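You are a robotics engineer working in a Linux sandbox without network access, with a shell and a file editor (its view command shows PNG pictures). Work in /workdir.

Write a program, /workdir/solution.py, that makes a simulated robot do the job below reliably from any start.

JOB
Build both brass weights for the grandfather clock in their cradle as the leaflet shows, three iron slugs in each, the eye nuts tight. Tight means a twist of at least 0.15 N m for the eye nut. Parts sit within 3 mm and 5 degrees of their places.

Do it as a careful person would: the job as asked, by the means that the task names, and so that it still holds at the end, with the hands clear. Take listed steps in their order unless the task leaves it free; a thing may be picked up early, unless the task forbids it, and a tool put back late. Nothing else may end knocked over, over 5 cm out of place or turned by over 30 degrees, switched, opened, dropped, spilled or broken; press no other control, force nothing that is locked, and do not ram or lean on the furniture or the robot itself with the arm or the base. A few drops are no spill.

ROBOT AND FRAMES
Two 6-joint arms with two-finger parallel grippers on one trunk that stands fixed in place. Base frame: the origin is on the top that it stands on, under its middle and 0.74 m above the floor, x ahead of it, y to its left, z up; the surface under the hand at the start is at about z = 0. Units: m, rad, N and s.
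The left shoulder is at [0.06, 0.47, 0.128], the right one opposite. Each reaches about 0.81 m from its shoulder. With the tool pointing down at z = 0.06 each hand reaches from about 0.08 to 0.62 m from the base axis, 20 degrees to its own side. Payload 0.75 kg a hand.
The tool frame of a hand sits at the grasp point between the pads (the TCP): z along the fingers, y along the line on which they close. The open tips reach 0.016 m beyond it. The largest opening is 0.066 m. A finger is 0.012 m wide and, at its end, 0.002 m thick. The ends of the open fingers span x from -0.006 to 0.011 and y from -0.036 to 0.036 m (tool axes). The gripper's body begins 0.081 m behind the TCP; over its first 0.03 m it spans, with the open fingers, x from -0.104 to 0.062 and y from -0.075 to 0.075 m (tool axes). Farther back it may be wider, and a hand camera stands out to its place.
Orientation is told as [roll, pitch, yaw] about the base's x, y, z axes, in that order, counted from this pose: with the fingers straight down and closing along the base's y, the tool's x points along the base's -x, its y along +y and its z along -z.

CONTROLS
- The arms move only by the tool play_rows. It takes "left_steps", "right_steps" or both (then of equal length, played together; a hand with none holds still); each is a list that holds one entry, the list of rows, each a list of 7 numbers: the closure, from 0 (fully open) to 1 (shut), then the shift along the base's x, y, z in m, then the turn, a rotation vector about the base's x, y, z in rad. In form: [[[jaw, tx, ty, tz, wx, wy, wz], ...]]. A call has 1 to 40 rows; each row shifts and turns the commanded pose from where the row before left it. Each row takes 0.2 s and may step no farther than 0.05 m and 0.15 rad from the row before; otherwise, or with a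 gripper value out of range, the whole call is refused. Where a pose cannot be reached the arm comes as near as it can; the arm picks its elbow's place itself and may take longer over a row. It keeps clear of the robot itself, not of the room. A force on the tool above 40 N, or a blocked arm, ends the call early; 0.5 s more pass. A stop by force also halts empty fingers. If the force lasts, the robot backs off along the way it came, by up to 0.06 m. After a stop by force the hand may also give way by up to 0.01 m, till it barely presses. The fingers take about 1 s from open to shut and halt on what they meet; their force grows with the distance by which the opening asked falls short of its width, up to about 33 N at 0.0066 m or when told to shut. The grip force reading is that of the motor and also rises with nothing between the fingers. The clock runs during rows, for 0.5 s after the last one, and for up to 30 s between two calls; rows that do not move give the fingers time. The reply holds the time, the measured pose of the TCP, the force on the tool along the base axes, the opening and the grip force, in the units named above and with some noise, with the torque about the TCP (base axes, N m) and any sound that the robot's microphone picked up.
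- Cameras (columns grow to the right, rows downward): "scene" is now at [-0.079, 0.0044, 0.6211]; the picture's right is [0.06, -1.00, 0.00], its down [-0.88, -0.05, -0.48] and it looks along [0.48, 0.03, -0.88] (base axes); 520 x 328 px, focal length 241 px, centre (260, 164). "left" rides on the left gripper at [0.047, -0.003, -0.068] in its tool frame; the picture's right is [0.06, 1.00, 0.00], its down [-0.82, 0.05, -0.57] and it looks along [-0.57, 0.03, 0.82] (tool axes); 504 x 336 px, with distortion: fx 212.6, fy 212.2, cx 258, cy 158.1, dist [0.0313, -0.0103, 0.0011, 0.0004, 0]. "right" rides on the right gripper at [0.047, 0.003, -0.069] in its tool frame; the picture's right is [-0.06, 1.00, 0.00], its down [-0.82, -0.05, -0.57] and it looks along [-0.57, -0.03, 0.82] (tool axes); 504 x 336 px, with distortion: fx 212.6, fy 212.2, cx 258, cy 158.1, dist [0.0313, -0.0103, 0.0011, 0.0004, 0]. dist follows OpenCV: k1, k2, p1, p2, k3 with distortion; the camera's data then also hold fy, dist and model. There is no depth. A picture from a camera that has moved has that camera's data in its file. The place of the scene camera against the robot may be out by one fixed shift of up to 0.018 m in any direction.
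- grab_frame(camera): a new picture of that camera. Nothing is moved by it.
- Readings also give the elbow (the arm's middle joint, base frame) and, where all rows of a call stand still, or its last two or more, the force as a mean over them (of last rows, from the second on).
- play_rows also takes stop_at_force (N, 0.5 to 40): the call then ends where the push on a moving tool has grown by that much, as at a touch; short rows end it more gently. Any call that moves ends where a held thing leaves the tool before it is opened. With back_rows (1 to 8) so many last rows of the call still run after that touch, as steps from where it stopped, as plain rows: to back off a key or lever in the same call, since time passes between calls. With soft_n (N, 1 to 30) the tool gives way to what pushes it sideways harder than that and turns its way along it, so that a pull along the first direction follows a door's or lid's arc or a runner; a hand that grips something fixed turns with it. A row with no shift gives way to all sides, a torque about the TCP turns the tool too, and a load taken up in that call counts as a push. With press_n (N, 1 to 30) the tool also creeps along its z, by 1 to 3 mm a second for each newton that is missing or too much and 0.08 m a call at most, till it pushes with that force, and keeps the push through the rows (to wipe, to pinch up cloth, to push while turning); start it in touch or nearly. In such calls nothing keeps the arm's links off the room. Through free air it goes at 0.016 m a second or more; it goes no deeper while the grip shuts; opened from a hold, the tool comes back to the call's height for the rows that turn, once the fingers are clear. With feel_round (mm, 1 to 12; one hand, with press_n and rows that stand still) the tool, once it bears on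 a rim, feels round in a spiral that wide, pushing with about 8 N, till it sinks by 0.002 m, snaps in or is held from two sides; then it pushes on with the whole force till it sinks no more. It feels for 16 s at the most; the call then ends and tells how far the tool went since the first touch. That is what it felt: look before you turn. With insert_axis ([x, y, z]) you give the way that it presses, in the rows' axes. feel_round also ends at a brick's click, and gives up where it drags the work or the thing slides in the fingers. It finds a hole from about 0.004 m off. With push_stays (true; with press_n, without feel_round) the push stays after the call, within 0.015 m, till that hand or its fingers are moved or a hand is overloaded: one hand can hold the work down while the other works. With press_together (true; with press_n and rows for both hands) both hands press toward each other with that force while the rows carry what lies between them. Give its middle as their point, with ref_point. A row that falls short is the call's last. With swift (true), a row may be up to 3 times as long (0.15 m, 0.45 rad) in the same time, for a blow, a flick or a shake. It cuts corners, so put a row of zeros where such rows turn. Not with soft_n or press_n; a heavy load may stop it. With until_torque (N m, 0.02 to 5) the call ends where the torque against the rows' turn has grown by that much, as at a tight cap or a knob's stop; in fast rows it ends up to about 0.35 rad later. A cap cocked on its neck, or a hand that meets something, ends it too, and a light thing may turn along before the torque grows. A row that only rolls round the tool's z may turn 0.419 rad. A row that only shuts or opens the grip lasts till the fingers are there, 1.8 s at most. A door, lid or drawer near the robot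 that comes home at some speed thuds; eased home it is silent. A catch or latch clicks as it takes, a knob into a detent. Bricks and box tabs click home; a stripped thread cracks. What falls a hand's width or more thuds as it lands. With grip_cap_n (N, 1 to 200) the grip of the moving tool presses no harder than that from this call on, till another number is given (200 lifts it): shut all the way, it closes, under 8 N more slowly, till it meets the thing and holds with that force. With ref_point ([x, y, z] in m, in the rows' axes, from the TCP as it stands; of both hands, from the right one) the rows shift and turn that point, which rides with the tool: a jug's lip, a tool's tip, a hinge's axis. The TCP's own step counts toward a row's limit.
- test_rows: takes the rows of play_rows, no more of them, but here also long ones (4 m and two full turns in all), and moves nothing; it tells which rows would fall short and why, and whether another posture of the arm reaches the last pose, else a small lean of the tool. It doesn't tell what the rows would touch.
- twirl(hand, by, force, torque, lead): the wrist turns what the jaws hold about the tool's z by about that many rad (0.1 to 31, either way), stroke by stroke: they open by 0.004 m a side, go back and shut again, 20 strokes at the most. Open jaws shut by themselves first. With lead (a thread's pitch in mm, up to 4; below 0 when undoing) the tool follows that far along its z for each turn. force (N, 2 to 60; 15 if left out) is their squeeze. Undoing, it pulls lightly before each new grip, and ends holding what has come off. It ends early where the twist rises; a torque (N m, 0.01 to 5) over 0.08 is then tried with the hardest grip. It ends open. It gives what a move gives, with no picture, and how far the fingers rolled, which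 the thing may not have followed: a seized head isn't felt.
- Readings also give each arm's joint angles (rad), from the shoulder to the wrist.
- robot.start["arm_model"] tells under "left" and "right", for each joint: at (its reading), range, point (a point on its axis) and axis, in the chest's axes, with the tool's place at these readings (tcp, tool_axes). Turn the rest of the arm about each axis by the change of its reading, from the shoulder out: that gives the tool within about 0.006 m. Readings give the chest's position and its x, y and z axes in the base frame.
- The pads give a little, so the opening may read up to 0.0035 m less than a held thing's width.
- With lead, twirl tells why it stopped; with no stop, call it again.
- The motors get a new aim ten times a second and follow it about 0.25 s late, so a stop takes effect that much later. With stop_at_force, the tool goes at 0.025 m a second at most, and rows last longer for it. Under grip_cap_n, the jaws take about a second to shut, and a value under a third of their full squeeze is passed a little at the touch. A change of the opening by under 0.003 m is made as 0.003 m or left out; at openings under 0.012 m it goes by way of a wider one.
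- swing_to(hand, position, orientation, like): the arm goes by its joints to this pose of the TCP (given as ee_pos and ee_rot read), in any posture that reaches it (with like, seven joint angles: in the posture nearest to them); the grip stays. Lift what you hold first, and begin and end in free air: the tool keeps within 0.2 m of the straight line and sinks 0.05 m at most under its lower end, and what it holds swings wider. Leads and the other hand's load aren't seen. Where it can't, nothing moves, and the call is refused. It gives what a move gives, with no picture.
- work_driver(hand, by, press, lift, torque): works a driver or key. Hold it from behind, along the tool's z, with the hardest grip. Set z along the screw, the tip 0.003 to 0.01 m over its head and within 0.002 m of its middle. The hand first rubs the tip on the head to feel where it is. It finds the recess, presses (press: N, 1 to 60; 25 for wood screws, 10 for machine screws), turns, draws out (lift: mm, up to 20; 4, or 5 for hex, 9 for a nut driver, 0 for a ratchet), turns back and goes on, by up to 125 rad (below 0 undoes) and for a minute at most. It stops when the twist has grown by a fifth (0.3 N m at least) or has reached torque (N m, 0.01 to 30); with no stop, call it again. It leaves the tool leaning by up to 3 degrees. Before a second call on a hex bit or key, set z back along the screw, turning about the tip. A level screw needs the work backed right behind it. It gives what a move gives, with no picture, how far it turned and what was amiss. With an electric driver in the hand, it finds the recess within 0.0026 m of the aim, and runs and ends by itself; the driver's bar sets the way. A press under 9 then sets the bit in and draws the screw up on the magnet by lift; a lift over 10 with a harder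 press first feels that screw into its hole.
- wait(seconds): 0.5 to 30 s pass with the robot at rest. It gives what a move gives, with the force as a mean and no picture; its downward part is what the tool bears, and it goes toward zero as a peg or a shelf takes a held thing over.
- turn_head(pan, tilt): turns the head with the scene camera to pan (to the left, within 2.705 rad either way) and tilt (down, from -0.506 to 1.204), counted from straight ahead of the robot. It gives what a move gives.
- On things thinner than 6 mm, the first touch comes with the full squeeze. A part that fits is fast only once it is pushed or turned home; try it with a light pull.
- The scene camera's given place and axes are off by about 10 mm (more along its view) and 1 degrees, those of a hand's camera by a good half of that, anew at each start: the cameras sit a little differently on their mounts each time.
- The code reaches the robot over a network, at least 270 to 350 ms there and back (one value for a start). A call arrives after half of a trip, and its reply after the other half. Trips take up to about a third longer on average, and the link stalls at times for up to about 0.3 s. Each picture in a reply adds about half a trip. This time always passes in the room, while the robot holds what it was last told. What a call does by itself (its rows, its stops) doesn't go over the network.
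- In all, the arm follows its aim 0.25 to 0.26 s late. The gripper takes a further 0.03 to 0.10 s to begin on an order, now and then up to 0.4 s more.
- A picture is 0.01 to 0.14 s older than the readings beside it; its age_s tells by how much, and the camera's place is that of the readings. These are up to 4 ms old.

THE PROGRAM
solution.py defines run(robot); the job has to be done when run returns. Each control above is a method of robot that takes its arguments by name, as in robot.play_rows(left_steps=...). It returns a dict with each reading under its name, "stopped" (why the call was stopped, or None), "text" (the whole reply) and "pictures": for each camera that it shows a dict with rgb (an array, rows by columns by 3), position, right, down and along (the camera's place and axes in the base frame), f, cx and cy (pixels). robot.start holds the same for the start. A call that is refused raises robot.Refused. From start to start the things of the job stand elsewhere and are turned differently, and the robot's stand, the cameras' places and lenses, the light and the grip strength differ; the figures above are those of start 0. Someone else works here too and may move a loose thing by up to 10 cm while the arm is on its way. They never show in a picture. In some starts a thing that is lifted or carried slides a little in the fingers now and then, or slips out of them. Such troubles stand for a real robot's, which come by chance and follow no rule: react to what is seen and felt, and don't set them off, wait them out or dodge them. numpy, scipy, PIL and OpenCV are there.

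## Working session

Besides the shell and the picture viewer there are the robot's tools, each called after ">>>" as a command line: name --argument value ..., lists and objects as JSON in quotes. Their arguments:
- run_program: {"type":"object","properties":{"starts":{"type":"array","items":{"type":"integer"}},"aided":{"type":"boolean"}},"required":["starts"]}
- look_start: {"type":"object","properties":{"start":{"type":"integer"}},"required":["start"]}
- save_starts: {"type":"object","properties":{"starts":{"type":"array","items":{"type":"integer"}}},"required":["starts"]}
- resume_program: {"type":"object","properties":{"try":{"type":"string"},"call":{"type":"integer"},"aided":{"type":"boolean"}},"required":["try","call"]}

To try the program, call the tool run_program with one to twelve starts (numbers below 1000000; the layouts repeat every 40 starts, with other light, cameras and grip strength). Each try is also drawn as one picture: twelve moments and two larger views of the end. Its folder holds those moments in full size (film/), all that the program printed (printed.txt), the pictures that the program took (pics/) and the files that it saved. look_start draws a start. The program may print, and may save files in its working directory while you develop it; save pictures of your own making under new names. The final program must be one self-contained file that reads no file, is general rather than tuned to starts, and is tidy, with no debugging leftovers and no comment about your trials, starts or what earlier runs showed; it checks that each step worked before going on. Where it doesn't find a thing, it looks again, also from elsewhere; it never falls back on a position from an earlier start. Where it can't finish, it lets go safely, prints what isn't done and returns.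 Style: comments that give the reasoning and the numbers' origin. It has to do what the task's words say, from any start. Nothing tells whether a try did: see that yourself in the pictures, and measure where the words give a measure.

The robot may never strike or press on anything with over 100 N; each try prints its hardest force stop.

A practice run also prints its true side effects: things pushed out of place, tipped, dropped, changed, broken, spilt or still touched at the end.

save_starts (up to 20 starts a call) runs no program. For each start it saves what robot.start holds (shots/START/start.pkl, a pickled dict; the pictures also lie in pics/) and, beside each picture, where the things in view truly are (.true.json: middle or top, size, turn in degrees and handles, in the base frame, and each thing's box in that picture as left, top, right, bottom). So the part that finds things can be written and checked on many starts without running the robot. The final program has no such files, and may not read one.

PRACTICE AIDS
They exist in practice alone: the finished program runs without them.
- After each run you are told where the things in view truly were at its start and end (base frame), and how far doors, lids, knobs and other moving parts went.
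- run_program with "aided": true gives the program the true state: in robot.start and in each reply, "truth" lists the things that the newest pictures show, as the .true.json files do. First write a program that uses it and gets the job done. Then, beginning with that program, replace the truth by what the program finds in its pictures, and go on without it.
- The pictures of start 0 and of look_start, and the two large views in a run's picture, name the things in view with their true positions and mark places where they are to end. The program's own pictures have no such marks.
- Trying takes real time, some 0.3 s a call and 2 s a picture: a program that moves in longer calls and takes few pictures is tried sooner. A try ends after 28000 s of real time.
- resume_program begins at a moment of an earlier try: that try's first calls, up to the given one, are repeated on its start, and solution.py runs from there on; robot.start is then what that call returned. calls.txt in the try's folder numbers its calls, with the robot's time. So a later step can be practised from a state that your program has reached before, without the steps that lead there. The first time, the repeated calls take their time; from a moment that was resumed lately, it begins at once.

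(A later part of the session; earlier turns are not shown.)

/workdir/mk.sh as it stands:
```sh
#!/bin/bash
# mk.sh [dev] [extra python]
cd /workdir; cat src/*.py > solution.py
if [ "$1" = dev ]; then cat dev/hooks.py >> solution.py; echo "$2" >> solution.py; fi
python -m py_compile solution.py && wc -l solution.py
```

```bash
cd /workdir; cat src/70_job.py | sed -n 340,680p
```

```text
        if not (self.accept(index, [self.view(taker) for taker in self.arms]) or self.examine(index)):
            self.lose(part)
            raise Trouble(f"the {kind} did not stay in its place")

    def accept(self, index, views):
        """Count a weight's next part as put on if the pictures show it there."""
        scene, (kind, height) = self.scene, STEPS[self.scene.steps[index]]
        part = find_seated(views, kind, scene.seat(index, NUT_START if kind == "nut" else height))
        if part:
            scene.set_steps(index, scene.steps[index] + 1)
            self.setbacks, scene.sparing = 0, False
            if kind == "nut":
                self.slack_nuts[index] = part
        return bool(part)

    def examine(self, index):
        """Look from two sides whether a weight's next part is on it."""
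        kind, height = STEPS[self.scene.steps[index]]
        return self.accept(index, self.side_views(Thing(kind, self.scene.seat(index, height))))

    def side_views(self, part):
        """Two pictures of a part in its place on a weight."""
        scene = self.scene
        arm = self.arms[int(part.p[1] < 0) ^ self.setbacks % 2]
        scene.doubtful.append(post(*part.p[:2], 0.04, 0.23))
        try:
            self.park(arm.other)
            return self.observe(arm, scene.viewpoints(arm, part.middle[None], (15, 30, 45), (0.19, 0.23, 0.28),
                                                      scene.stacks[0] + scene.stacks[1]), 2)
        finally:
            scene.doubtful.pop()

    # Making parts reachable.
    def hemmed(self, part):
        """Whether a part will be hard to take by the time that it is needed."""
        later = self.scene.later(LAST_STEP[part.kind] + 1, part)
        later.loose = []
        return max(later.grip_scores(arm, part).max() for arm in self.arms) < EASY

    def staging(self, part, reach):
        """A way to rest a part on a free spot, from where it can go on to the
        weights, and which scores well by 'reach'. Gives the score and the part so."""
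        scene, kind = self.scene, part.kind
        then, later = (scene.later(LAST_STEP[kind] + more, part) for more in (0, 1))
        seats = [index for index in (0, 1) if scene.steps[index] <= LAST_STEP[kind]]
        fitting = {(arm, index): then.fitting_scores(arm, index) for arm in self.arms for index in seats}
        best = -1, None
        for room in (0.08, 0.05):
            spots = scene.free_spots(room, [part])
            spots = spots[norm(spots - part.p, axis=1) > 0.1]
            for spot in sorted(spots, key=lambda spot: norm(spot - scene.cradle.p + [0.13, 0, 0]))[:120:2]:
                for placed in rest_poses(part, spot):
                    score = reach(placed)
                    if score > max(best[0], 0):
                        picks = {arm: later.grip_scores(arm, placed) for arm in self.arms}
                        onward = min((max(match_grips(picks[arm], fitting[arm, index], placed, kind == "spindle").max()
                                          for arm in self.arms) for index in seats), default=1)
                        best = max(best, (min(score, max(onward, 0.01)), placed), key=lambda option: option[0])
                if best[0] > 0.7:
                    return best
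        return best

    def set_aside(self, arm):
        """Put the held part down on a free spot of the table."""
        self.park(arm.other)
        part = arm.held.carried_by(*arm.pose())
        score, placed = self.staging(part, lambda placed: self.placing(arm, placed, spins_of(placed))[0])
        if score <= 0 or (spin := self.carry(arm, placed, spins_of(placed))) is None:
            raise Trouble(f"there is no room to put the {part.kind} down")
        placed.R, placed.yaw_known = placed.R @ turn(2, spin), part.yaw_known
        p, R = carrying_poses(arm.held, placed.p, placed.R)
        arm.lower(p - 0.002 * UP, R, near=0.006)
        self.release(arm)
        self.scene.loose.append(placed)

    def relay(self, part, least=0.02):
        """Move a part to where it is easier to take. Gives whether it could."""
        scene = self.scene
        picks = {arm: scene.grip_scores(arm, part) for arm in self.arms}
        arms = sorted(self.arms, key=lambda arm: -picks[arm].max())
        if part.kind == "nut" and picks[arms[0]].max() < GOOD_ENOUGH and self.drag(part, least):
            return True
        for arm in arms:
            if picks[arm].max() > least:
                def rate(pick, placed):
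                    return match_grips(pick, scene.grip_scores(arm, placed), part, False)

                score, goal = self.staging(part, lambda placed: rate(picks[arm], placed).max() / picks[arm].max())
                if score > EASY:
                    self.pick(arm, part, lambda pick: rate(pick, goal))
                    self.set_aside(arm)
                    return True
        return False

    def drag(self, nut, least):
        """Where the open fingers have no room beside a lying nut, their shut
        tips can still bear on its eye and draw it out. Gives whether they can."""
        scene, later = self.scene, self.scene.later(len(STEPS), nut)
        eye, solids, options = nut.along(RING_MIDDLE) * [1, 1, 0], scene.obstacles([nut]), []
        for end in scene.free_spots(0.05, [nut]):
            if 0.04 < norm(end - eye) < 0.2:
                way = np.outer(np.linspace(0, 1, 12), end - eye)[:, None] + nut.spheres()[:, :3]
                room = np.minimum(gaps(way, np.zeros(1), solids), 0.025)
                if (room > room[0] - 0.001).all():
                    ends = [resting("nut", end, rad(LYING["nut"][0]), RING_MIDDLE, bearing(nut.R[:, 2]) + off)
                            for off in (-0.4, 0.4)]
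                    ease = np.mean([max(later.grip_scores(arm, lying).max() for arm in self.arms) for lying in ends])
                    options.append((ease - 2 * norm(end - eye), end))
        plans = [(scene.dragging(arm, nut, eye, end)[0], value, arm, end)
                 for value, end in sorted(options, key=lambda option: -option[0])[:24] for arm in self.arms]
        plans = [plan for plan in plans if plan[0] > least and plan[1] > 0]
        if not plans:
            return False
        _, _, arm, end = max(plans, key=lambda plan: self.varied(min(plan[0], 0.6) + plan[1]))
        self.look_at(arm, nut)
        self.draw(arm, nut, nut.along(RING_MIDDLE) * [1, 1, 0], end)
        self.lose(nut)
        return True

    def draw(self, arm, thing, hole, end):
        """Set the shut fingertips into a hole of a thing, and draw it to a spot."""
        score, p, R = self.scene.dragging(arm, thing, hole, end)
        if score <= 0:
            raise Trouble(f"the {thing.kind} cannot be drawn along")
        self.go(arm, arm.joints(p + DRAG_RISE * UP, R))
        arm.way_out = p[2] + DRAG_RISE
        arm.set_opening(0.001)
        arm.settle(p + 0.025 * UP, R)
        free, shift = arm.trailing(), end - hole
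        # Slanting tips rest on the hole's rim, up to 0.009 m higher.
        if arm.lower(p, R, [0.009], near=0.009) < 0.012:
            for share in np.linspace(0, 1, int(norm(shift) / 0.015) + 2):
                spare = np.clip(6 * arm.give() - 0.001, 0.001, 0.009) - (arm.trailing() - free)
                arm.glide(np.r_[(p + share * shift)[:2], max(arm.pose()[0][2] - spare, p[2])], R, step=0.007)
            thing.p = thing.p + shift
        arm.leave()

    def put_back_board(self):
        """Draw one hole of the board back to where it was, and look at the outcome."""
        scene = self.scene
        arm = max(self.arms, key=lambda arm: scene.dragging(arm, scene.board, *scene.stray_hole())[0])
        self.park(arm.other)
        self.draw(arm, scene.board, *scene.stray_hole())
        views = self.observe(arm, scene.viewpoints(arm, scene.board.p[None], (50, 65, 80), (0.3, 0.35)), 3, 2 * np.pi)
        follow_board(views, scene.board, scene.cradle)

    # The nuts.
    def screwing_pose(self, index, nut):
        """The arm and its joint angles with the fingertips astride the top of the
        eye, as near to upright as it reaches, and a stroke ahead of the wrist."""
        wire = self.scene.seat(index, NUT_START - 0.0025 + RING_MIDDLE + RING_RADIUS)
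        for tilt in rad(np.arange(0, 25, 2)):
            for arm in sorted(self.arms, key=lambda arm: norm(arm.shoulder - wire)):
                R = attitude(bearing(wire - arm.shoulder), tilt)
                q = arm.joints(wire - 0.003 * R[:, 2], R)
                if range_left(q) > 0.03:
                    across = nut.R[:, 0] @ R
                    q[5] = wrap(q[5] + np.arctan2(-across[0], across[1]) + 1.1, np.pi) - 1.1
                    return arm, q
        raise Trouble("no arm reaches the nut from above")

    def tighten(self, index):
        """Screw a nut down, and check by sight that it has come down on the top.
        After a failure the next try begins by looking whether it is still there."""
        scene, nut = self.scene, self.slack_nuts[index]
        if self.setbacks:
            nut.p = scene.seat(index, (NUT_START + STEPS[-1][1]) / 2)
            if not (seen := find_seated(self.side_views(nut), "nut", nut.p)):
                del self.slack_nuts[index]
                scene.set_steps(index, len(STEPS) - 1)
                self.lose(nut)
                raise Trouble("a nut is no longer on its rod")
            nut.R = seen.R
        arm, low = self.screwing_pose(index, nut)
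        p, R = arm.pose(low)
        self.park(arm.other)
        # The arm may be at full stretch, so it comes down by the shoulder.
        self.go(arm, low - 0.04 / norm((p - arm.shoulder)[:2]) * np.eye(6)[1])
        arm.way_out = p[2] + 0.04
        arm.swing([low])
        twist = self.screw(arm, low)
        arm.leave()
        nut.p = scene.seat(index, STEPS[-1][1])
        seen = find_seated(self.side_views(nut), "nut", nut.p)
        if not seen or seen.p[2] > nut.p[2] + 0.0025:
            raise Trouble("a nut has not come down on its top")
        del self.slack_nuts[index]
        self.setbacks = 0
        print(f"Nut {index + 1} took {twist:.2f} N m.")

    def screw(self, arm, low):
        """Run a nut down its thread by half turns, after which the flat eye lies
        between the fingers as before. It takes six turns to the top. A slanting
        hand may bind in a stroke, so the nut only counts as tight when it holds
        against a fresh grip as well. Gives the twist that it has held."""
        friction, snug = 0.0, False
        for _ in range(30):
            arm.settle(arm.pose(low)[0], arm.pose(np.r_[low[:5], arm.goal[5]])[1])
            arm.set_opening(0.01)  # gently first, so that the eye turns flat to the pads
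            if not EMPTY < arm.set_opening(0) < 0.009:
                arm.set_opening(FULL_OPENING)
                raise Trouble("the nut's eye is not between the fingers")
            arm.lean()  # or a nut that has not yet caught its thread is lifted off
            end, twist = arm.q[5] if snug else min(arm.q[5] + np.pi, 1.9), 0.0
            if snug or arm.roll(end - arm.q[5], until_torque=0.2):
                for _ in range(int((min(end, 1.9) + 0.7 - arm.q[5]) / 0.12)):
                    arm.roll(0.12)
                    if (twist := arm.twist() - friction) >= TIGHT:
                        break
            else:
                friction = min(friction or 1.0, arm.twist())
            arm.set_opening(0.046)
            if snug and twist >= TIGHT:
                return twist
            snug, back = twist >= TIGHT, arm.q[5] - np.pi
            if back > -2.4 and arm.roll(-np.pi):
                arm.roll(back - arm.q[5])
        raise Trouble("the nut does not get tight")

    # The order of work.
    def advance(self):
        """Put on one more part in the leaflet's order, or make that possible."""
        scene, step = self.scene, min(self.scene.steps)
        kind = STEPS[step][0]
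        seats = [index for index in (0, 1) if scene.steps[index] == step]
        puts = {(arm, index): scene.fitting_scores(arm, index) for arm in self.arms for index in seats}

        def rate(pick, part, arm, index):
            return match_grips(pick, puts[arm, index], part, kind == "spindle")

        holder = next((arm for arm in self.arms if arm.held), None)
        if holder:
            if holder.held.kind != kind:
                return self.set_aside(holder)
            return self.put_on(holder, max(seats, key=lambda index: puts[holder, index].max()))
        # Parts that the growing stacks would hem in are put on or moved first.
        hemmed = [part for part in scene.loose if self.hemmed(part)]
        if any(self.relay(part, GOOD_ENOUGH) for part in hemmed if part.kind != kind):
            return None
        parts, options = [part for part in scene.loose if part.kind == kind], []
        for part in parts:
            for arm in self.arms:
                pick = scene.grip_scores(arm, part)
                options += [(rate(pick, part, arm, index).max(), part, arm, index) for index in seats]
        for some, least in ((hemmed, GOOD_ENOUGH), (parts, EASY), (parts, GOOD_ENOUGH)):
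            usable = [option for option in options if option[1] in some and option[0] > least]
            if usable:
                _, part, arm, index = max(usable, key=lambda option: self.varied(option[0]))
                self.pick(arm, part, lambda pick: rate(pick, part, arm, index))
                return self.put_on(arm, index)
            if (least == GOOD_ENOUGH or kind == "nut") and any(self.relay(part) for part in some if part in parts):
                return None
        neighbours = sorted((norm(other.p - part.p), n) for n, other in enumerate(scene.loose)
                            for part in parts if other is not part)
        if not any(self.relay(scene.loose[n]) for distance, n in neighbours if distance < 0.2):
            for part in parts:
                self.lose(part)
            scene.sparing = True
            raise Trouble(f"no {kind} can be reached")
        return None

    def recover(self):
        """After a failed step: give up a part that is no longer held, and rise."""
        for arm in self.arms:
            if arm.held and not self.holds(arm):
                self.lose(arm.held.carried_by(*arm.pose()))
                opening, arm.held = pre_opening(arm.held.kind), None
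                arm.set_opening(opening, grip_cap_n=200)
            if arm.way_out is None and arm.pose()[0][2] < 0.1:
                arm.way_out = arm.pose()[0][2] + 0.04
            arm.leave()

    def build(self):
        scene, failed = self.scene, False
        for _ in range(MOST_ATTEMPTS):
            built = min(scene.steps) == len(STEPS)
            if built and not self.slack_nuts and not scene.stray_hole():
                return
            try:
                if failed:
                    self.recover()
                failed = False
                if self.slack_nuts:
                    self.tighten(next(iter(self.slack_nuts)))
                elif built:
                    self.put_back_board()
                elif scene.missing() and not any(arm.held for arm in self.arms):
                    self.search()
                else:
                    self.advance()
            except self.failures as trouble:
                print(f"Trying again, as {trouble}.")
                self.setbacks, failed = self.setbacks + 1, True
                if self.setbacks > MOST_SETBACKS:
                    raise
        raise Trouble("the work does not come to an end")

    def finish(self):
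        """Put down what is still held, and take the hands out of the way. If no
        free spot can be reached, the part is set down on what is under it."""
        for arm in self.arms:
            for last_try in (False, False, False, True):
                try:
                    self.recover()
                    if arm.held and last_try:
                        p, R = arm.pose()
                        arm.way_out = p[2]
                        arm.lower(p - arm.held.carried_by(p, R).p[2] * UP, R)
                        self.release(arm)
                    elif arm.held:
                        self.set_aside(arm)
                    self.park(arm)
                    break
                except self.failures as trouble:
                    print(f"The {arm.side} arm is not clear yet, as {trouble}.")
                    self.setbacks += 1

    def report(self):
        for index in (0, 1):
            steps = self.scene.steps[index] if self.scene else 0
            lacking = [kind for kind, _ in STEPS[steps:]] + ["tightening"] * (index in self.slack_nuts)
            print(f"Weight {index + 1}: " + (f"not done: {', '.join(lacking)}." if lacking else "done."))
        if self.scene and self.scene.stray_hole():
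            print("Not done: the parts board is out of its place.")


def run(robot):
    job = Job(robot)
    try:
        job.survey()
        job.build()
    except job.failures as trouble:
        print(f"Giving up, as {trouble}.")
    if job.scene:
        job.finish()
    job.report()
```

```bash
cd /workdir; cat src/10_kin.py src/30_arm.py
```

```text
import contextlib
import copy
from collections import Counter

import cv2
import numpy as np
from scipy import ndimage
from scipy.sparse.csgraph import dijkstra
from scipy.spatial.transform import Rotation

rad = np.radians
norm = np.linalg.norm
UP = np.array([0.0, 0.0, 1.0])
RANDOM = np.random.default_rng(0)


class Trouble(Exception):
    """A step did not work; the caller looks again and retries or gives up."""


# ---------------------------------------------------------------- kinematics
# Link lengths follow from robot.start["arm_model"]. Joints: waist, shoulder,
# elbow, forearm roll, wrist pitch, wrist roll.
UPPER_ARM = np.array([0.05955, 0.0, 0.3])
FOREARM = 0.3
HAND = 0.1998
# The ranges less a margin for the offsets of the readings. The elbow stays bent
# and the wrist pitch above 0.3 rad, as the arm cannot follow rows through a
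# singular posture. Within this box every straight line in joint space is safe.
Q_LOW = np.array([-2.6, -1.7, 0.55, -2.8, 0.32, -2.85])
Q_HIGH = np.array([2.6, 1.15, 2.95, 2.8, 2.08, 2.85])
FINGERS_DOWN = np.diag([-1.0, 1.0, -1.0])


def turn(axis, angle):
    """Rotation matrices about the x, y or z axis (0, 1, 2)."""
    angle = np.asarray(angle, float)
    i, j = (axis + 1) % 3, (axis + 2) % 3
    m = np.zeros(angle.shape + (3, 3))
    m[..., axis, axis] = 1
    m[..., i, i] = m[..., j, j] = np.cos(angle)
    m[..., j, i] = np.sin(angle)
    m[..., i, j] = -m[..., j, i]
    return m


def from_rotvec(w):
    return Rotation.from_rotvec(w).as_matrix()


def to_rotvec(R):
    return Rotation.from_matrix(R).as_rotvec()


def heading(azimuth):
    azimuth = np.asarray(azimuth, float)
    return np.stack([np.cos(azimuth), np.sin(azimuth), 0 * azimuth], -1)


def bearing(v):
    return np.arctan2(v[..., 1], v[..., 0])


def wrap(angle, period=2 * np.pi):
    return (angle + period / 2) % period - period / 2


def unit(v):
    return v / np.maximum(norm(v, axis=-1, keepdims=True), 1e-12)


def attitude(azimuth, tilt):
    """Tool axes with the fingers tilted from straight down toward an azimuth.
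    They close level; with a positive tilt the camera is on the under side."""
    return turn(2, azimuth) @ turn(1, -np.asarray(tilt, float)) @ FINGERS_DOWN


def links(q):
    """Elbow, wrist, TCP and tool axes, seen from the shoulder, for joint angles
    of shape (..., 6)."""
    R = turn(2, q[..., 0]) @ turn(1, q[..., 1])
    elbow = R @ UPPER_ARM
    R = R @ turn(1, q[..., 2])
    wrist = elbow + FOREARM * R[..., 2]
    R = R @ turn(2, q[..., 3]) @ turn(1, q[..., 4]) @ turn(2, q[..., 5])
    return elbow, wrist, wrist + HAND * R[..., 2], R


def inverse(p, R):
    """Joint angles (elbow up, wrist pitch positive); NaN out of reach."""
    w = p - HAND * R[..., 2]
    d, upper = norm(w, axis=-1), norm(UPPER_ARM)
    lean = np.arctan2(norm(w[..., :2], axis=-1), w[..., 2])
    with np.errstate(invalid="ignore"):
        first = lean - np.arccos((upper**2 + d**2 - FOREARM**2) / (2 * upper * d))
        second = lean + np.arccos((FOREARM**2 + d**2 - upper**2) / (2 * FOREARM * d))
    lift = first - np.arctan2(UPPER_ARM[0], UPPER_ARM[2])
    M = np.swapaxes(turn(2, bearing(w)) @ turn(1, second), -1, -2) @ R
    return np.stack([bearing(w), lift, second - lift,
                     np.arctan2(M[..., 1, 2], M[..., 0, 2]),
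                     np.arccos(np.clip(M[..., 2, 2], -1, 1)),
                     np.arctan2(M[..., 2, 1], -M[..., 2, 0])], -1)


def range_left(q):
    """How far the joints stay inside their ranges; negative if they do not."""
    return np.nan_to_num(np.minimum(q - Q_LOW, Q_HIGH - q).min(-1), nan=-1)


def strength_left(q):
    """The shoulder bears about equal weights at the elbow, the wrist and the TCP
    when a slug is held. Its motor gives out where their levers add up to 1.47 m.
    Gives how far they stay under 1.42 m."""
    return np.nan_to_num(1.42 - sum(norm(point[..., :2], axis=-1) for point in links(q)[:3]), nan=-1)


def joint_distance(a, b):
    return norm((a - b) * [1, 1, 1, 0.5, 0.5, 0.3], axis=-1)


def rotation_angle(Ra, Rb):
    return np.arccos(np.clip(((Ra * Rb).sum((-1, -2)) - 1) / 2, -1, 1))


# ---------------------------------------------------------------------- arms
# What is wrong with an arm's readings, anew at each start: the offsets of the
# six joints, the shift and tilt of its base, and the shift and turn of its
# camera's mount. These are the spreads that the task's description allows.
ERROR_SPREAD = np.r_[rad([1.5, 0.6, 0.6, 3, 3, 3]), [0.006] * 3, [0.005] * 2,
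                     [0.005] * 3, [0.008] * 3]
# Measured from how far each joint trails its command: its stiffness (N m/rad),
# its friction (rad, and as a share of its sag), and the part of the arm's weight
# that the motors leave uncarried, as forces at the wrist and at the TCP (N).
STIFFNESS = np.array([43, 172, 270, 65, 70, 10.0])
FRICTION = np.array([4, 2, 4, 1.5, 1.5, 3]) * 1e-3
LOADED_FRICTION = np.array([0, 0.47, 0.2, 0.1, 0.1, 0])
UNCARRIED = 4.2, 2.0
PARK = np.array([0, -0.7, 1.9, 0, 1.8, 0])  # folded up high on the arm's own side


def camera_pose(picture):
    u, _, v = np.linalg.svd(np.array([picture[k] for k in ("right", "down", "along")]).T)
    return np.array(picture["position"], float), u @ v


class Arm:
    """One arm. Poses and joint angles are the true ones unless named 'read'."""

    def __init__(self, robot, side):
        self.robot, self.side, self.reply = robot, side, robot.start
        self.shoulder = np.array([0.06, 0.47 if side == "left" else -0.47, 0.128])
        self.errors = np.zeros(len(ERROR_SPREAD))
        self.jaw, self.held = 0.0, None
        self.other = self.lens = None  # the other arm, and what its camera has learnt
        self.way_out = None  # the height to rise to before it may swing
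        self.trail = [PARK]  # corners of its last swings, which show a way back
        _, _, p, R = links(self.read)
        eye, axes = camera_pose(robot.start["pictures"][side])
        self.mount = (eye - p - self.shoulder) @ R, R.T @ axes
        self.anchor()

    def reading(self, name):
        return np.array(self.reply[f"{self.side}_{name}"], float)

    @property
    def read(self):
        """Joint angles. The pose reading gives them more finely than their own
        reading does, unless the arm has got into an unusual posture."""
        R = Rotation.from_euler("xyz", self.reading("ee_rot")).as_matrix() @ FINGERS_DOWN
        fine, coarse = inverse(self.reading("ee_pos") - self.shoulder, R), np.delete(self.reading("joint angles"), 2)
        if self.side == "left":  # it is the mirror image of the right arm
            coarse = coarse * [-1, 1, 1, -1, 1, -1]
        return fine if np.abs(fine - coarse).max() < 0.05 else coarse

    @property
    def q(self):
        return self.read + self.errors[:6]

    def base(self, errors=None):
        errors = self.errors if errors is None else errors
        return self.shoulder + errors[6:9], turn(0, errors[9]) @ turn(1, errors[10])

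    def pose(self, q=None):
        origin, axes = self.base()
        _, _, p, R = links(self.q if q is None else q)
        return origin + p @ axes.T, axes @ R

    def joints(self, p, R):
        origin, axes = self.base()
        return inverse((p - origin) @ axes, axes.T @ R)

    def camera(self, read, errors=None):
        """The camera's true place and axes at these joint readings."""
        errors = self.errors if errors is None else errors
        origin, axes = self.base(errors)
        _, _, p, R = links(read + errors[:6])
        return (origin + (p + R @ (self.mount[0] + errors[11:14])) @ axes.T,
                axes @ R @ from_rotvec(errors[14:17]) @ self.mount[1])

    def spheres(self, q, in_tool):
        """Centres (..., n, 3) and radii: the spheres given in the tool frame,
        then seven for the forearm and three for the upper arm."""
        origin, axes = self.base()
        elbow, wrist, p, R = links(q)
        along = np.linspace(0.15, 1, 7)[:, None]
        centres = np.concatenate([p[..., None, :] + in_tool[:, :3] @ np.swapaxes(R, -1, -2),
                                  wrist[..., None, :] + along * (elbow - wrist)[..., None, :],
                                  elbow[..., None, :] * (1 - along[:3])], -2)
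        return origin + centres @ axes.T, np.r_[in_tool[:, 3], [0.042] * 7, [0.05] * 3]

    def in_tool(self):
        """Spheres for the hand as it is now and for what it holds."""
        if self.held:
            return np.vstack([hand_spheres(float(self.reading("opening"))), self.held.spheres()])
        return hand_spheres((1 - self.jaw) * FULL_OPENING)

    def anchor(self):
        """Rows are steps from the commanded pose, which no reading tells.
        Commanding the present pose makes it known without moving the arm."""
        self.command = self.read
        with contextlib.suppress(self.robot.Refused):  # at a limit; the command is close to the pose then
            self.reply = self.robot.swing_to(
                hand=self.side, position=self.reading("ee_pos").tolist(),
                orientation=self.reading("ee_rot").tolist(),
                like=self.reading("joint angles").tolist())
        self.goal, self.sliding = self.q, np.zeros(6)
        self.trim = np.zeros(6)  # what the model of sag and friction misses
        self.steady = False  # the arm now sinks by its sag, but takes its time about it

    def sag(self, q):
        """How far the joints give under the weight that the motors leave uncarried."""
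        load = WEIGHT[self.held.kind] if self.held else 0.0
        _, wrist, p, _ = links(q + 1e-6 * np.eye(7, 6))
        energy = UNCARRIED[0] * wrist[:, 2] + (UNCARRIED[1] + load) * p[:, 2]
        return (energy[:6] - energy[6]) / 1e-6 / STIFFNESS

    def play(self, rows, **options):
        """Gives the reason if the rows were cut short or fell short, else None."""
        for i in range(0, len(rows), 40):
            steps = [[[self.jaw, *map(float, row)] for row in rows[i:i + 40]]]
            self.reply = self.robot.play_rows(**{f"{self.side}_steps": steps}, **options)
            self.other.reply = self.reply
            reason = self.reply["stopped"] or ("out of reach" in self.reply["text"] and "a pose was out of reach")
            if reason:
                self.anchor()
                return reason
        return None

    def follow(self, path):
        """Pass through these joint angles, one a row. Each command leads its
        joint by the sag and by the friction in the way that the joint slides."""
        if not np.isfinite(path).all():
            raise Trouble(f"a pose is out of the {self.side} arm's reach")
        rows, before = [], self.q
        for q in path:
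            change, before = q - before, q
            self.sliding += (np.sign(change) - self.sliding) * np.minimum(np.abs(change) / 0.012, 1)
            sag = self.sag(q)
            friction = (FRICTION + LOADED_FRICTION * np.abs(sag)) * self.sliding
            command = q - self.errors[:6] + sag + friction + self.trim
            _, _, p, R = links(np.array([self.command, command]))
            step = np.r_[p[1] - p[0], to_rotvec(R[1] @ R[0].T)]
            n = int(max(norm(step[:3]) / 0.049, norm(step[3:]) / 0.149)) + 1
            rows += [step / n] * n
            self.command = command
        self.goal, self.steady = path[-1], True
        reason = self.play(rows + [np.zeros(6)])
        if reason and "left the tool" in reason and not self.held:
            # The robot also says so when the hand leaves a part that it has put down.
            self.follow(path[norm(path - self.q, axis=1).argmin():])
        elif reason:
            raise Trouble(f"the {self.side} arm was stopped: {reason}")

    def swing(self, corners):
        """Go through free air on straight lines in joint space, easing in and
        out of every corner, and more slowly with a part in the hand."""
        path, start = [], self.q
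        for end in corners:
            line = start + np.linspace(0, 1, 41)[:, None] * (end - start)
            p, R = self.pose(line)
            cost = np.maximum(norm(np.diff(p, axis=0), axis=1) / 0.045,
                              rotation_angle(R[1:], R[:-1]) / 0.14)
            cost = np.r_[0, np.cumsum(np.maximum(cost, np.abs(end - start).max() / 40 / 0.14))]
            pace = np.r_[0.3, 0.7, np.ones(int(cost[-1] * (1.4 if self.held else 1))), 0.5, 0.2]
            share = np.interp(np.cumsum(pace) / pace.sum() * cost[-1], cost, np.linspace(0, 1, 41))
            path += list(start + share[:, None] * (end - start))
            start = end
        self.trail = self.trail[-12:] + list(corners)
        fading, self.trim = np.outer(np.linspace(1, 0, len(path)), self.trim), np.zeros(6)
        self.follow(path + fading)

    def glide(self, p, R=None, step=0.02, gain=1.0):
        """Move straight from where the tool has got to, which also takes out
        what it trailed by. A gain under 1 damps the sideways correction, since
        the joints stick and slip."""
        R = self.pose(self.goal)[1] if R is None else R
        p0, R0 = self.pose()
        shift, twist = (p - p0) * [gain, gain, 1], gain * to_rotvec(R @ R0.T)
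        n = int(max(norm(shift) / step, norm(twist) / 0.1)) + 1
        share = np.arange(1, n + 1)[:, None] / n
        self.trim = self.trim + (self.goal - self.q) * self.steady
        self.follow(self.joints(p0 + share * shift, from_rotvec(share * twist) @ R0))

    def settle(self, p, R, within=0.0008):
        """Glide to a pose and take out the sideways error that remains."""
        self.glide(p, R)
        for _ in range(4):
            if norm((self.pose()[0] - p)[:2]) > within:
                self.glide(np.r_[p[:2], np.clip(self.pose()[0][2], p[2] - 0.003, p[2])], R, gain=0.7)

    def lean(self):
        """Friction holds the tool anywhere within 0.006 m of where the springy
        joints draw it, and gives way when the wrist rolls. Make them draw it down."""
        drawn = self.pose(self.command + self.errors[:6] - self.sag(self.q))[0]
        if (upward := drawn[2] - self.pose()[0][2] + 0.001) > 0.002:
            self.trim = self.trim + self.goal - self.q + upward / norm((drawn - self.shoulder)[:2]) * np.eye(6)[1]
            self.follow(self.q[None])

    def trailing(self):
        """How far the tool stays above its command. It grows as the tool presses."""
        return self.pose()[0][2] - self.pose(self.goal + self.trim)[0][2]

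    def give(self):
        """How far the tool yields to a push from below (m/N): some 0.4 mm close
        to the shoulder, four times that far out."""
        z = links(self.q + 1e-6 * np.eye(7, 6))[2][:, 2]
        return (((z[:6] - z[6]) / 1e-6) ** 2 / STIFFNESS).sum() + 0.0001

    def lower(self, p, R, tight=(), near=0.002):
        """Go straight down to a pose in short steps, shortest at the end and
        about the given heights above it. The trailing tells the push: this stops
        at a light touch when it is near, and at a firm one before. Friction makes
        the tool trail too, so the count begins anew while it still gets on.
        Gives the height that is left."""
        light, firm, most = np.clip(self.give() * np.array([3, 7, 15]), [0.0015, 0.003, 0.005], [0.005, 0.012, 0.025])
        marks, reached = np.array([0, *tight]), self.pose()[0][2] - p[2]
        first = free = self.trailing()
        for _ in range(80):
            left = self.pose()[0][2] - p[2]
            if left < reached - 0.0015:
                reached, free = left, min(self.trailing(), free + light)
            pressing = self.trailing() - free
            if left < 0.0005 or pressing > (light if left < near else firm) or self.trailing() - first > most:
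                break
            ahead = (left - marks)[left - marks > -0.006].min()
            step = min(np.clip(ahead - 0.005, min(light, 0.0025), min(most, 0.02)), left + 0.0005)
            self.glide(p + (left - step) * UP, R, step=0.007, gain=0.6)
        if pressing > 0.8 * light:  # ease off, lest the hand jump when it lets go
            here, axes = self.pose()
            self.trim = self.trim + self.joints(here + (pressing - 0.4 * light) * UP, axes) - self.q
            self.follow(self.goal[None])
        return left

    def leave(self):
        """Rise straight out of a tight place, or by the shoulder where the arm is
        too short for that. A load far out may take more than one pull."""
        height, self.way_out = self.way_out or 0.0, None
        p, R = self.pose()
        above = np.r_[p[:2], height]
        for _ in range(3):
            if (lacking := height - self.pose()[0][2]) < 0.005:
                break
            if range_left(self.joints(above, R)) > -0.05:
                self.glide(above, R)
            else:
                self.swing([self.q - lacking / norm((p - self.shoulder)[:2]) * np.eye(6)[1]])

    def roll(self, angle, **options):
        """Turn the last joint alone; such rows may be 0.419 rad long. Gives the
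        reason if it was cut short."""
        n = int(abs(angle) / 0.41) + 1
        row = np.r_[0, 0, 0, links(self.command)[3][:, 2] * angle / n]
        self.command = self.command + angle * np.eye(6)[5]
        self.goal = self.goal + angle * np.eye(6)[5]
        return self.play([row] * n + [np.zeros(6)] * 2, **options)

    def twist(self):
        """The torque that the wrist has to overcome to roll on, friction included."""
        return abs(self.reading("wrist_torque") @ self.pose()[1][:, 2])

    def set_opening(self, opening, **options):
        """Gives the opening that the fingers have come to."""
        self.jaw = float(1 - opening / FULL_OPENING)
        if self.play([np.zeros(6)], **options):
            self.play([np.zeros(6)], **options)
        return float(self.reading("opening"))

    def photograph(self):
        """A picture, and the joint readings that belong to it."""
        picture = self.robot.grab_frame(camera=self.side)["pictures"][self.side]
        eye, axes = camera_pose(picture)
        R = axes @ self.mount[1].T
        return picture, inverse(eye - R @ self.mount[0] - self.shoulder, R)
```

```bash
cd /workdir; ./mk.sh; awk 'length>120' solution.py | wc -l; grep -n -i -E "start [0-9]|trial|earlier run|debug|truth|open\(|pickle" solution.py; cp -r src bak/src_i
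```

```text
2154 solution.py
0
```

>>> run_program --starts '[204,213,225,235,238,202]' --aided false

```text
start 204: the program ran to its end; ended at 1879 s after 962 calls; force stops 0; side effects: none; picture: runs/041_start204/film.png
truly, at the start (base frame, m): weight spindle middle [0.343, 0.406, 0.087], turned 36.0 degrees; iron slug middle [0.227, 0.016, 0.021], turned 16.0 degrees; iron slug middle [0.407, 0.281, 0.021], turned -173.0 degrees; iron slug middle [0.217, 0.405, 0.021], turned -172.0 degrees; brass shell middle [0.498, -0.136, 0.069], turned 142.0 degrees; brass top middle [0.412, -0.241, 0.008], turned -83.0 degrees; weight spindle middle [0.526, 0.065, 0.087], turned -161.0 degrees; iron slug middle [0.332, 0.319, 0.021], turned -70.0 degrees; iron slug middle [0.453, -0.021, 0.021], turned -58.0 degrees; iron slug middle [0.273, 0.176, 0.021], turned 142.0 degrees; brass shell middle [0.29, -0.117, 0.069], turned 53.0 degrees; brass top middle [0.446, -0.441, 0.008], turned 40.0 degrees; eye nut middle [0.261, -0.298, 0.006], turned 56.0 degrees; eye nut middle [0.292, -0.394, 0.006], turned -1.0 degrees; parts board middle [0.49, 0.31, 0.009], turned -90.0 degrees; leaflet middle [0.679, 0.03, 0.133], turned -90.0 degrees
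truly, at the end (base frame, m): weight spindle middle [0.38, 0.09, 0.097], turned -94.0 degrees; brass shell middle [0.38, -0.029, 0.098], turned 134.0 degrees; brass top middle [0.38, -0.03, 0.168], turned 160.0 degrees; weight spindle middle [0.38, -0.03, 0.097], turned 177.0 degrees; brass shell middle [0.38, 0.09, 0.098], turned 80.0 degrees; brass top middle [0.38, 0.09, 0.168], turned -133.0 degrees; eye nut middle [0.38, -0.03, 0.197], turned 153.0 degrees; eye nut middle [0.38, 0.09, 0.197], turned 70.0 degrees; parts board middle [0.49, 0.31, 0.009], turned -90.0 degrees
Trying again, as the spindle stuck 13 mm above its place.
Nut 1 took 0.45 N m.
Nut 2 took 0.41 N m.
Weight 1: done.
Weight 2: done.

start 213: the program ran to its end; ended at 2023 s after 1020 calls; force stops 0; side effects: none; picture: runs/041_start213/film.png
truly, at the start (base frame, m): weight spindle middle [0.312, 0.073, 0.087], turned 103.0 degrees; iron slug middle [0.099, 0.331, 0.021], turned 42.0 degrees; iron slug middle [0.211, 0.081, 0.021], turned 30.0 degrees; iron slug middle [0.177, -0.043, 0.021], turned -173.0 degrees; brass shell middle [0.381, -0.021, 0.069], turned 143.0 degrees; brass top middle [0.209, -0.32, 0.008], turned -150.0 degrees; weight spindle middle [0.137, 0.172, 0.087], turned 176.0 degrees; iron slug middle [0.274, 0.221, 0.021], turned -110.0 degrees; iron slug middle [0.494, 0.211, 0.021], turned 132.0 degrees; iron slug middle [0.394, 0.345, 0.021], turned 83.0 degrees; brass shell middle [0.358, -0.367, 0.069], turned 27.0 degrees; brass top middle [0.237, -0.448, 0.008], turned 126.0 degrees; eye nut middle [0.373, -0.284, 0.006], turned 158.0 degrees; eye nut middle [0.115, -0.349, 0.006], turned 19.0 degrees; parts board middle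 [0.39, 0.16, 0.009], turned -90.0 degrees; leaflet middle [0.561, -0.107, 0.133], turned -90.0 degrees
truly, at the end (base frame, m): weight spindle middle [0.28, -0.18, 0.097], turned -3.0 degrees; brass shell middle [0.28, -0.06, 0.098], turned 130.0 degrees; brass top middle [0.28, -0.18, 0.168], turned -142.0 degrees; weight spindle middle [0.28, -0.06, 0.097], turned 86.0 degrees; brass shell middle [0.28, -0.18, 0.098], turned 52.0 degrees; brass top middle [0.28, -0.059, 0.168], turned -53.0 degrees; eye nut middle [0.28, -0.06, 0.197], turned 33.0 degrees; eye nut middle [0.28, -0.18, 0.197], turned 164.0 degrees
Nut 1 took 0.40 N m.
Nut 2 took 0.38 N m.
Weight 1: done.
Weight 2: done.

start 225: the program ran to its end; ended at 1943 s after 994 calls; force stops 0; side effects: none; picture: runs/041_start225/film.png
truly, at the start (base frame, m): weight spindle middle [0.21, 0.293, 0.087], turned 169.0 degrees; iron slug middle [0.382, 0.257, 0.021], turned -131.0 degrees; iron slug middle [0.134, 0.21, 0.021], turned 0.0 degrees; iron slug middle [0.291, -0.065, 0.021], turned -150.0 degrees; brass shell middle [0.456, -0.095, 0.069], turned -154.0 degrees; brass top middle [0.64, -0.305, 0.008], turned -49.0 degrees; weight spindle middle [0.629, 0.259, 0.087], turned -105.0 degrees; iron slug middle [0.405, 0.473, 0.021], turned 179.0 degrees; iron slug middle [0.201, 0.132, 0.021], turned 33.0 degrees; iron slug middle [0.411, 0.369, 0.021], turned -83.0 degrees; brass shell middle [0.398, -0.393, 0.069], turned -132.0 degrees; brass top middle [0.461, -0.239, 0.008], turned 58.0 degrees; eye nut middle [0.122, -0.349, 0.006], turned 72.0 degrees; eye nut middle [0.277, -0.179, 0.006], turned 122.0 degrees; leaflet middle [0.67, -0.023,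 0.133], turned -92.0 degrees; parts board middle [0.49, 0.26, 0.009], turned -90.0 degrees
truly, at the end (base frame, m): weight spindle middle [0.38, 0.04, 0.097], turned -4.0 degrees; brass shell middle [0.38, 0.04, 0.098], turned 74.0 degrees; brass top middle [0.38, 0.04, 0.168], turned -53.0 degrees; weight spindle middle [0.38, -0.08, 0.097], turned 176.0 degrees; brass shell middle [0.38, -0.079, 0.098], turned 127.0 degrees; brass top middle [0.38, -0.08, 0.168], turned 79.0 degrees; eye nut middle [0.38, -0.08, 0.197], turned 33.0 degrees; eye nut middle [0.38, 0.04, 0.197], turned 68.0 degrees
Trying again, as the spindle needs another grip.
Trying again, as a slug is not where it was.
Trying again, as the shell has slid too far in the fingers.
Trying again, as the shell needs another grip.
Nut 2 took 0.39 N m.
Nut 1 took 0.44 N m.
Weight 1: done.
Weight 2: done.

start 235: the program ran to its end; ended at 1767 s after 920 calls; force stops 0; side effects: none; picture: runs/041_start235/film.png
truly, at the start (base frame, m): weight spindle middle [0.295, 0.3, 0.087], turned 13.0 degrees; iron slug middle [0.324, 0.546, 0.021], turned -174.0 degrees; iron slug middle [0.15, 0.298, 0.021], turned 68.0 degrees; iron slug middle [0.183, 0.386, 0.021], turned 74.0 degrees; brass shell middle [0.249, -0.217, 0.069], turned 172.0 degrees; brass top middle [0.379, -0.136, 0.008], turned -147.0 degrees; weight spindle middle [0.445, 0.165, 0.087], turned -126.0 degrees; iron slug middle [0.245, 0.212, 0.021], turned -104.0 degrees; iron slug middle [0.185, 0.087, 0.021], turned 40.0 degrees; iron slug middle [0.252, -0.025, 0.021], turned -6.0 degrees; brass shell middle [0.407, -0.265, 0.069], turned -51.0 degrees; brass top middle [0.434, -0.037,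 0.008], turned -71.0 degrees; eye nut middle [0.12, -0.353, 0.006], turned -177.0 degrees; eye nut middle [0.122, -0.011, 0.006], turned -70.0 degrees; leaflet middle [0.631, 0.06, 0.133], turned -90.0 degrees; parts board middle [0.44, 0.36, 0.009], turned -90.0 degrees
truly, at the end (base frame, m): weight spindle middle [0.33, 0.14, 0.097], turned -93.0 degrees; brass shell middle [0.331, 0.02, 0.098], turned -113.0 degrees; brass top middle [0.33, 0.02, 0.168], turned 114.0 degrees; weight spindle middle [0.33, 0.02, 0.097], turned -93.0 degrees; brass shell middle [0.33, 0.14, 0.098], turned 25.0 degrees; brass top middle [0.33, 0.14, 0.168], turned -88.0 degrees; eye nut middle [0.33, 0.02, 0.197], turned 56.0 degrees; eye nut middle [0.33, 0.14, 0.197], turned 76.0 degrees; parts board middle [0.44, 0.36, 0.009], turned -90.0 degrees
Nut 1 took 0.34 N m.
Nut 2 took 0.47 N m.
Weight 1: done.
Weight 2: done.

start 238: the program ran to its end; ended at 1907 s after 984 calls; force stops 0; side effects: none; picture: runs/041_start238/film.png
truly, at the start (base frame, m): weight spindle middle [0.544, 0.273, 0.087], turned 132.0 degrees; iron slug middle [0.274, 0.279, 0.021], turned 72.0 degrees; iron slug middle [0.347, 0.189, 0.021], turned 54.0 degrees; iron slug middle [0.258, 0.049, 0.021], turned 54.0 degrees; brass shell middle [0.417, 0.029, 0.069], turned -73.0 degrees; brass top middle [0.187, -0.21, 0.008], turned 42.0 degrees; weight spindle middle [0.413, 0.382, 0.087], turned 153.0 degrees; iron slug middle [0.052, 0.214, 0.021], turned -144.0 degrees; iron slug middle [0.202, 0.144, 0.021], turned 173.0 degrees; iron slug middle [0.262, 0.385, 0.021], turned -40.0 degrees; brass shell middle [0.43, -0.208, 0.069], turned 87.0 degrees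; brass top middle [0.219, -0.468, 0.008], turned 97.0 degrees; eye nut middle [0.509, -0.354, 0.006], turned -179.0 degrees; eye nut middle [0.406, -0.528, 0.006], turned 85.0 degrees; leaflet middle [0.629, -0.07, 0.133], turned -90.0 degrees; parts board middle [0.44, 0.21, 0.009], turned -90.0 degrees
truly, at the end (base frame, m): weight spindle middle [0.33, -0.13, 0.097], turned 176.0 degrees; brass shell middle [0.33, -0.01, 0.098], turned -89.0 degrees; brass top middle [0.33, -0.01, 0.168], turned 154.0 degrees; weight spindle middle [0.33, -0.01, 0.097], turned -4.0 degrees; brass shell middle [0.329, -0.13, 0.098], turned 95.0 degrees; brass top middle [0.33, -0.13, 0.168], turned 152.0 degrees; eye nut middle [0.33, -0.13, 0.197], turned -171.0 degrees; eye nut middle [0.33, -0.01, 0.197], turned 21.0 degrees; parts board middle [0.44, 0.21, 0.009], turned -90.0 degrees
Nut 1 took 0.48 N m.
Trying again, as the nut's eye is not between the fingers.
Nut 2 took 0.48 N m.
Weight 1: done.
Weight 2: done.

start 202: the program ran to its end; ended at 2173 s after 1101 calls; force stops 0; side effects: none; picture: runs/041_start202/film.png
truly, at the start (base frame, m): weight spindle middle [0.205, 0.447, 0.076], turned 15.0 degrees; iron slug middle [0.156, 0.353, 0.021], turned 10.0 degrees; iron slug middle [0.422, -0.01, 0.021], turned -50.0 degrees; iron slug middle [0.442, 0.121, 0.021], turned 158.0 degrees; brass shell middle [0.085, -0.1, 0.069], turned -135.0 degrees; brass top middle [0.279, -0.18, 0.008], turned -84.0 degrees; weight spindle middle [0.111, 0.151, 0.087], turned -107.0 degrees; iron slug middle [0.337, 0.478, 0.021], turned -159.0 degrees; iron slug middle [0.215, 0.116, 0.021], turned -141.0 degrees; iron slug middle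 [0.258, 0.374, 0.021], turned 172.0 degrees; brass shell middle [0.416, -0.142, 0.069], turned -22.0 degrees; brass top middle [0.223, -0.28, 0.008], turned -102.0 degrees; eye nut middle [0.201, -0.354, 0.006], turned -176.0 degrees; eye nut middle [0.199, -0.001, 0.006], turned 7.0 degrees; parts board middle [0.44, 0.31, 0.009], turned -90.0 degrees
truly, at the end (base frame, m): brass shell middle [0.33, 0.09, 0.098], turned -112.0 degrees; brass top middle [0.33, -0.03, 0.168], turned 141.0 degrees; weight spindle middle [0.33, -0.03, 0.097], turned -4.0 degrees; brass shell middle [0.33, -0.03, 0.098], turned -82.0 degrees; brass top middle [0.33, 0.09, 0.168], turned 12.0 degrees; eye nut middle [0.33, -0.03, 0.197], turned 163.0 degrees; eye nut middle [0.33, 0.09, 0.197], turned -120.0 degrees; parts board middle [0.44, 0.31, 0.009], turned -90.0 degrees
Trying again, as the right arm was stopped: stopped in row 5 (right hand): the held thing left the tool; the commanded pose is now the measured one.
Trying again, as no spindle can be reached.
Trying again, as the left arm was stopped: stopped in row 8 (left hand): the held thing left the tool; the commanded pose is now the measured one.
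Trying again, as the right arm was stopped: stopped in row 4 (right hand): the held thing left the tool; the commanded pose is now the measured one.
Nut 1 took 0.45 N m.
Trying again, as the right arm was stopped: stopped in row 7 (right hand): the held thing left the tool; the commanded pose is now the measured one.
Nut 2 took 0.52 N m.
Weight 1: done.
Weight 2: done.
```

```bash
cd /workdir; ls runs | tail -8; cat src/*.py | cmp - solution.py && echo same; ls runs/041_start202; ls runs/041_start202/film
```

```text
039_start78
040_start65
041_start202
041_start204
041_start213
041_start225
041_start235
041_start238
same
calls.txt
film
film.png
pics
printed.txt
solution.py
00_0s.png
01_56s.png
02_111s.png
03_218s.png
04_350s.png
05_538s.png
06_740s.png
07_969s.png
08_1202s.png
09_1488s.png
10_1836s.png
11_2173s.png
```

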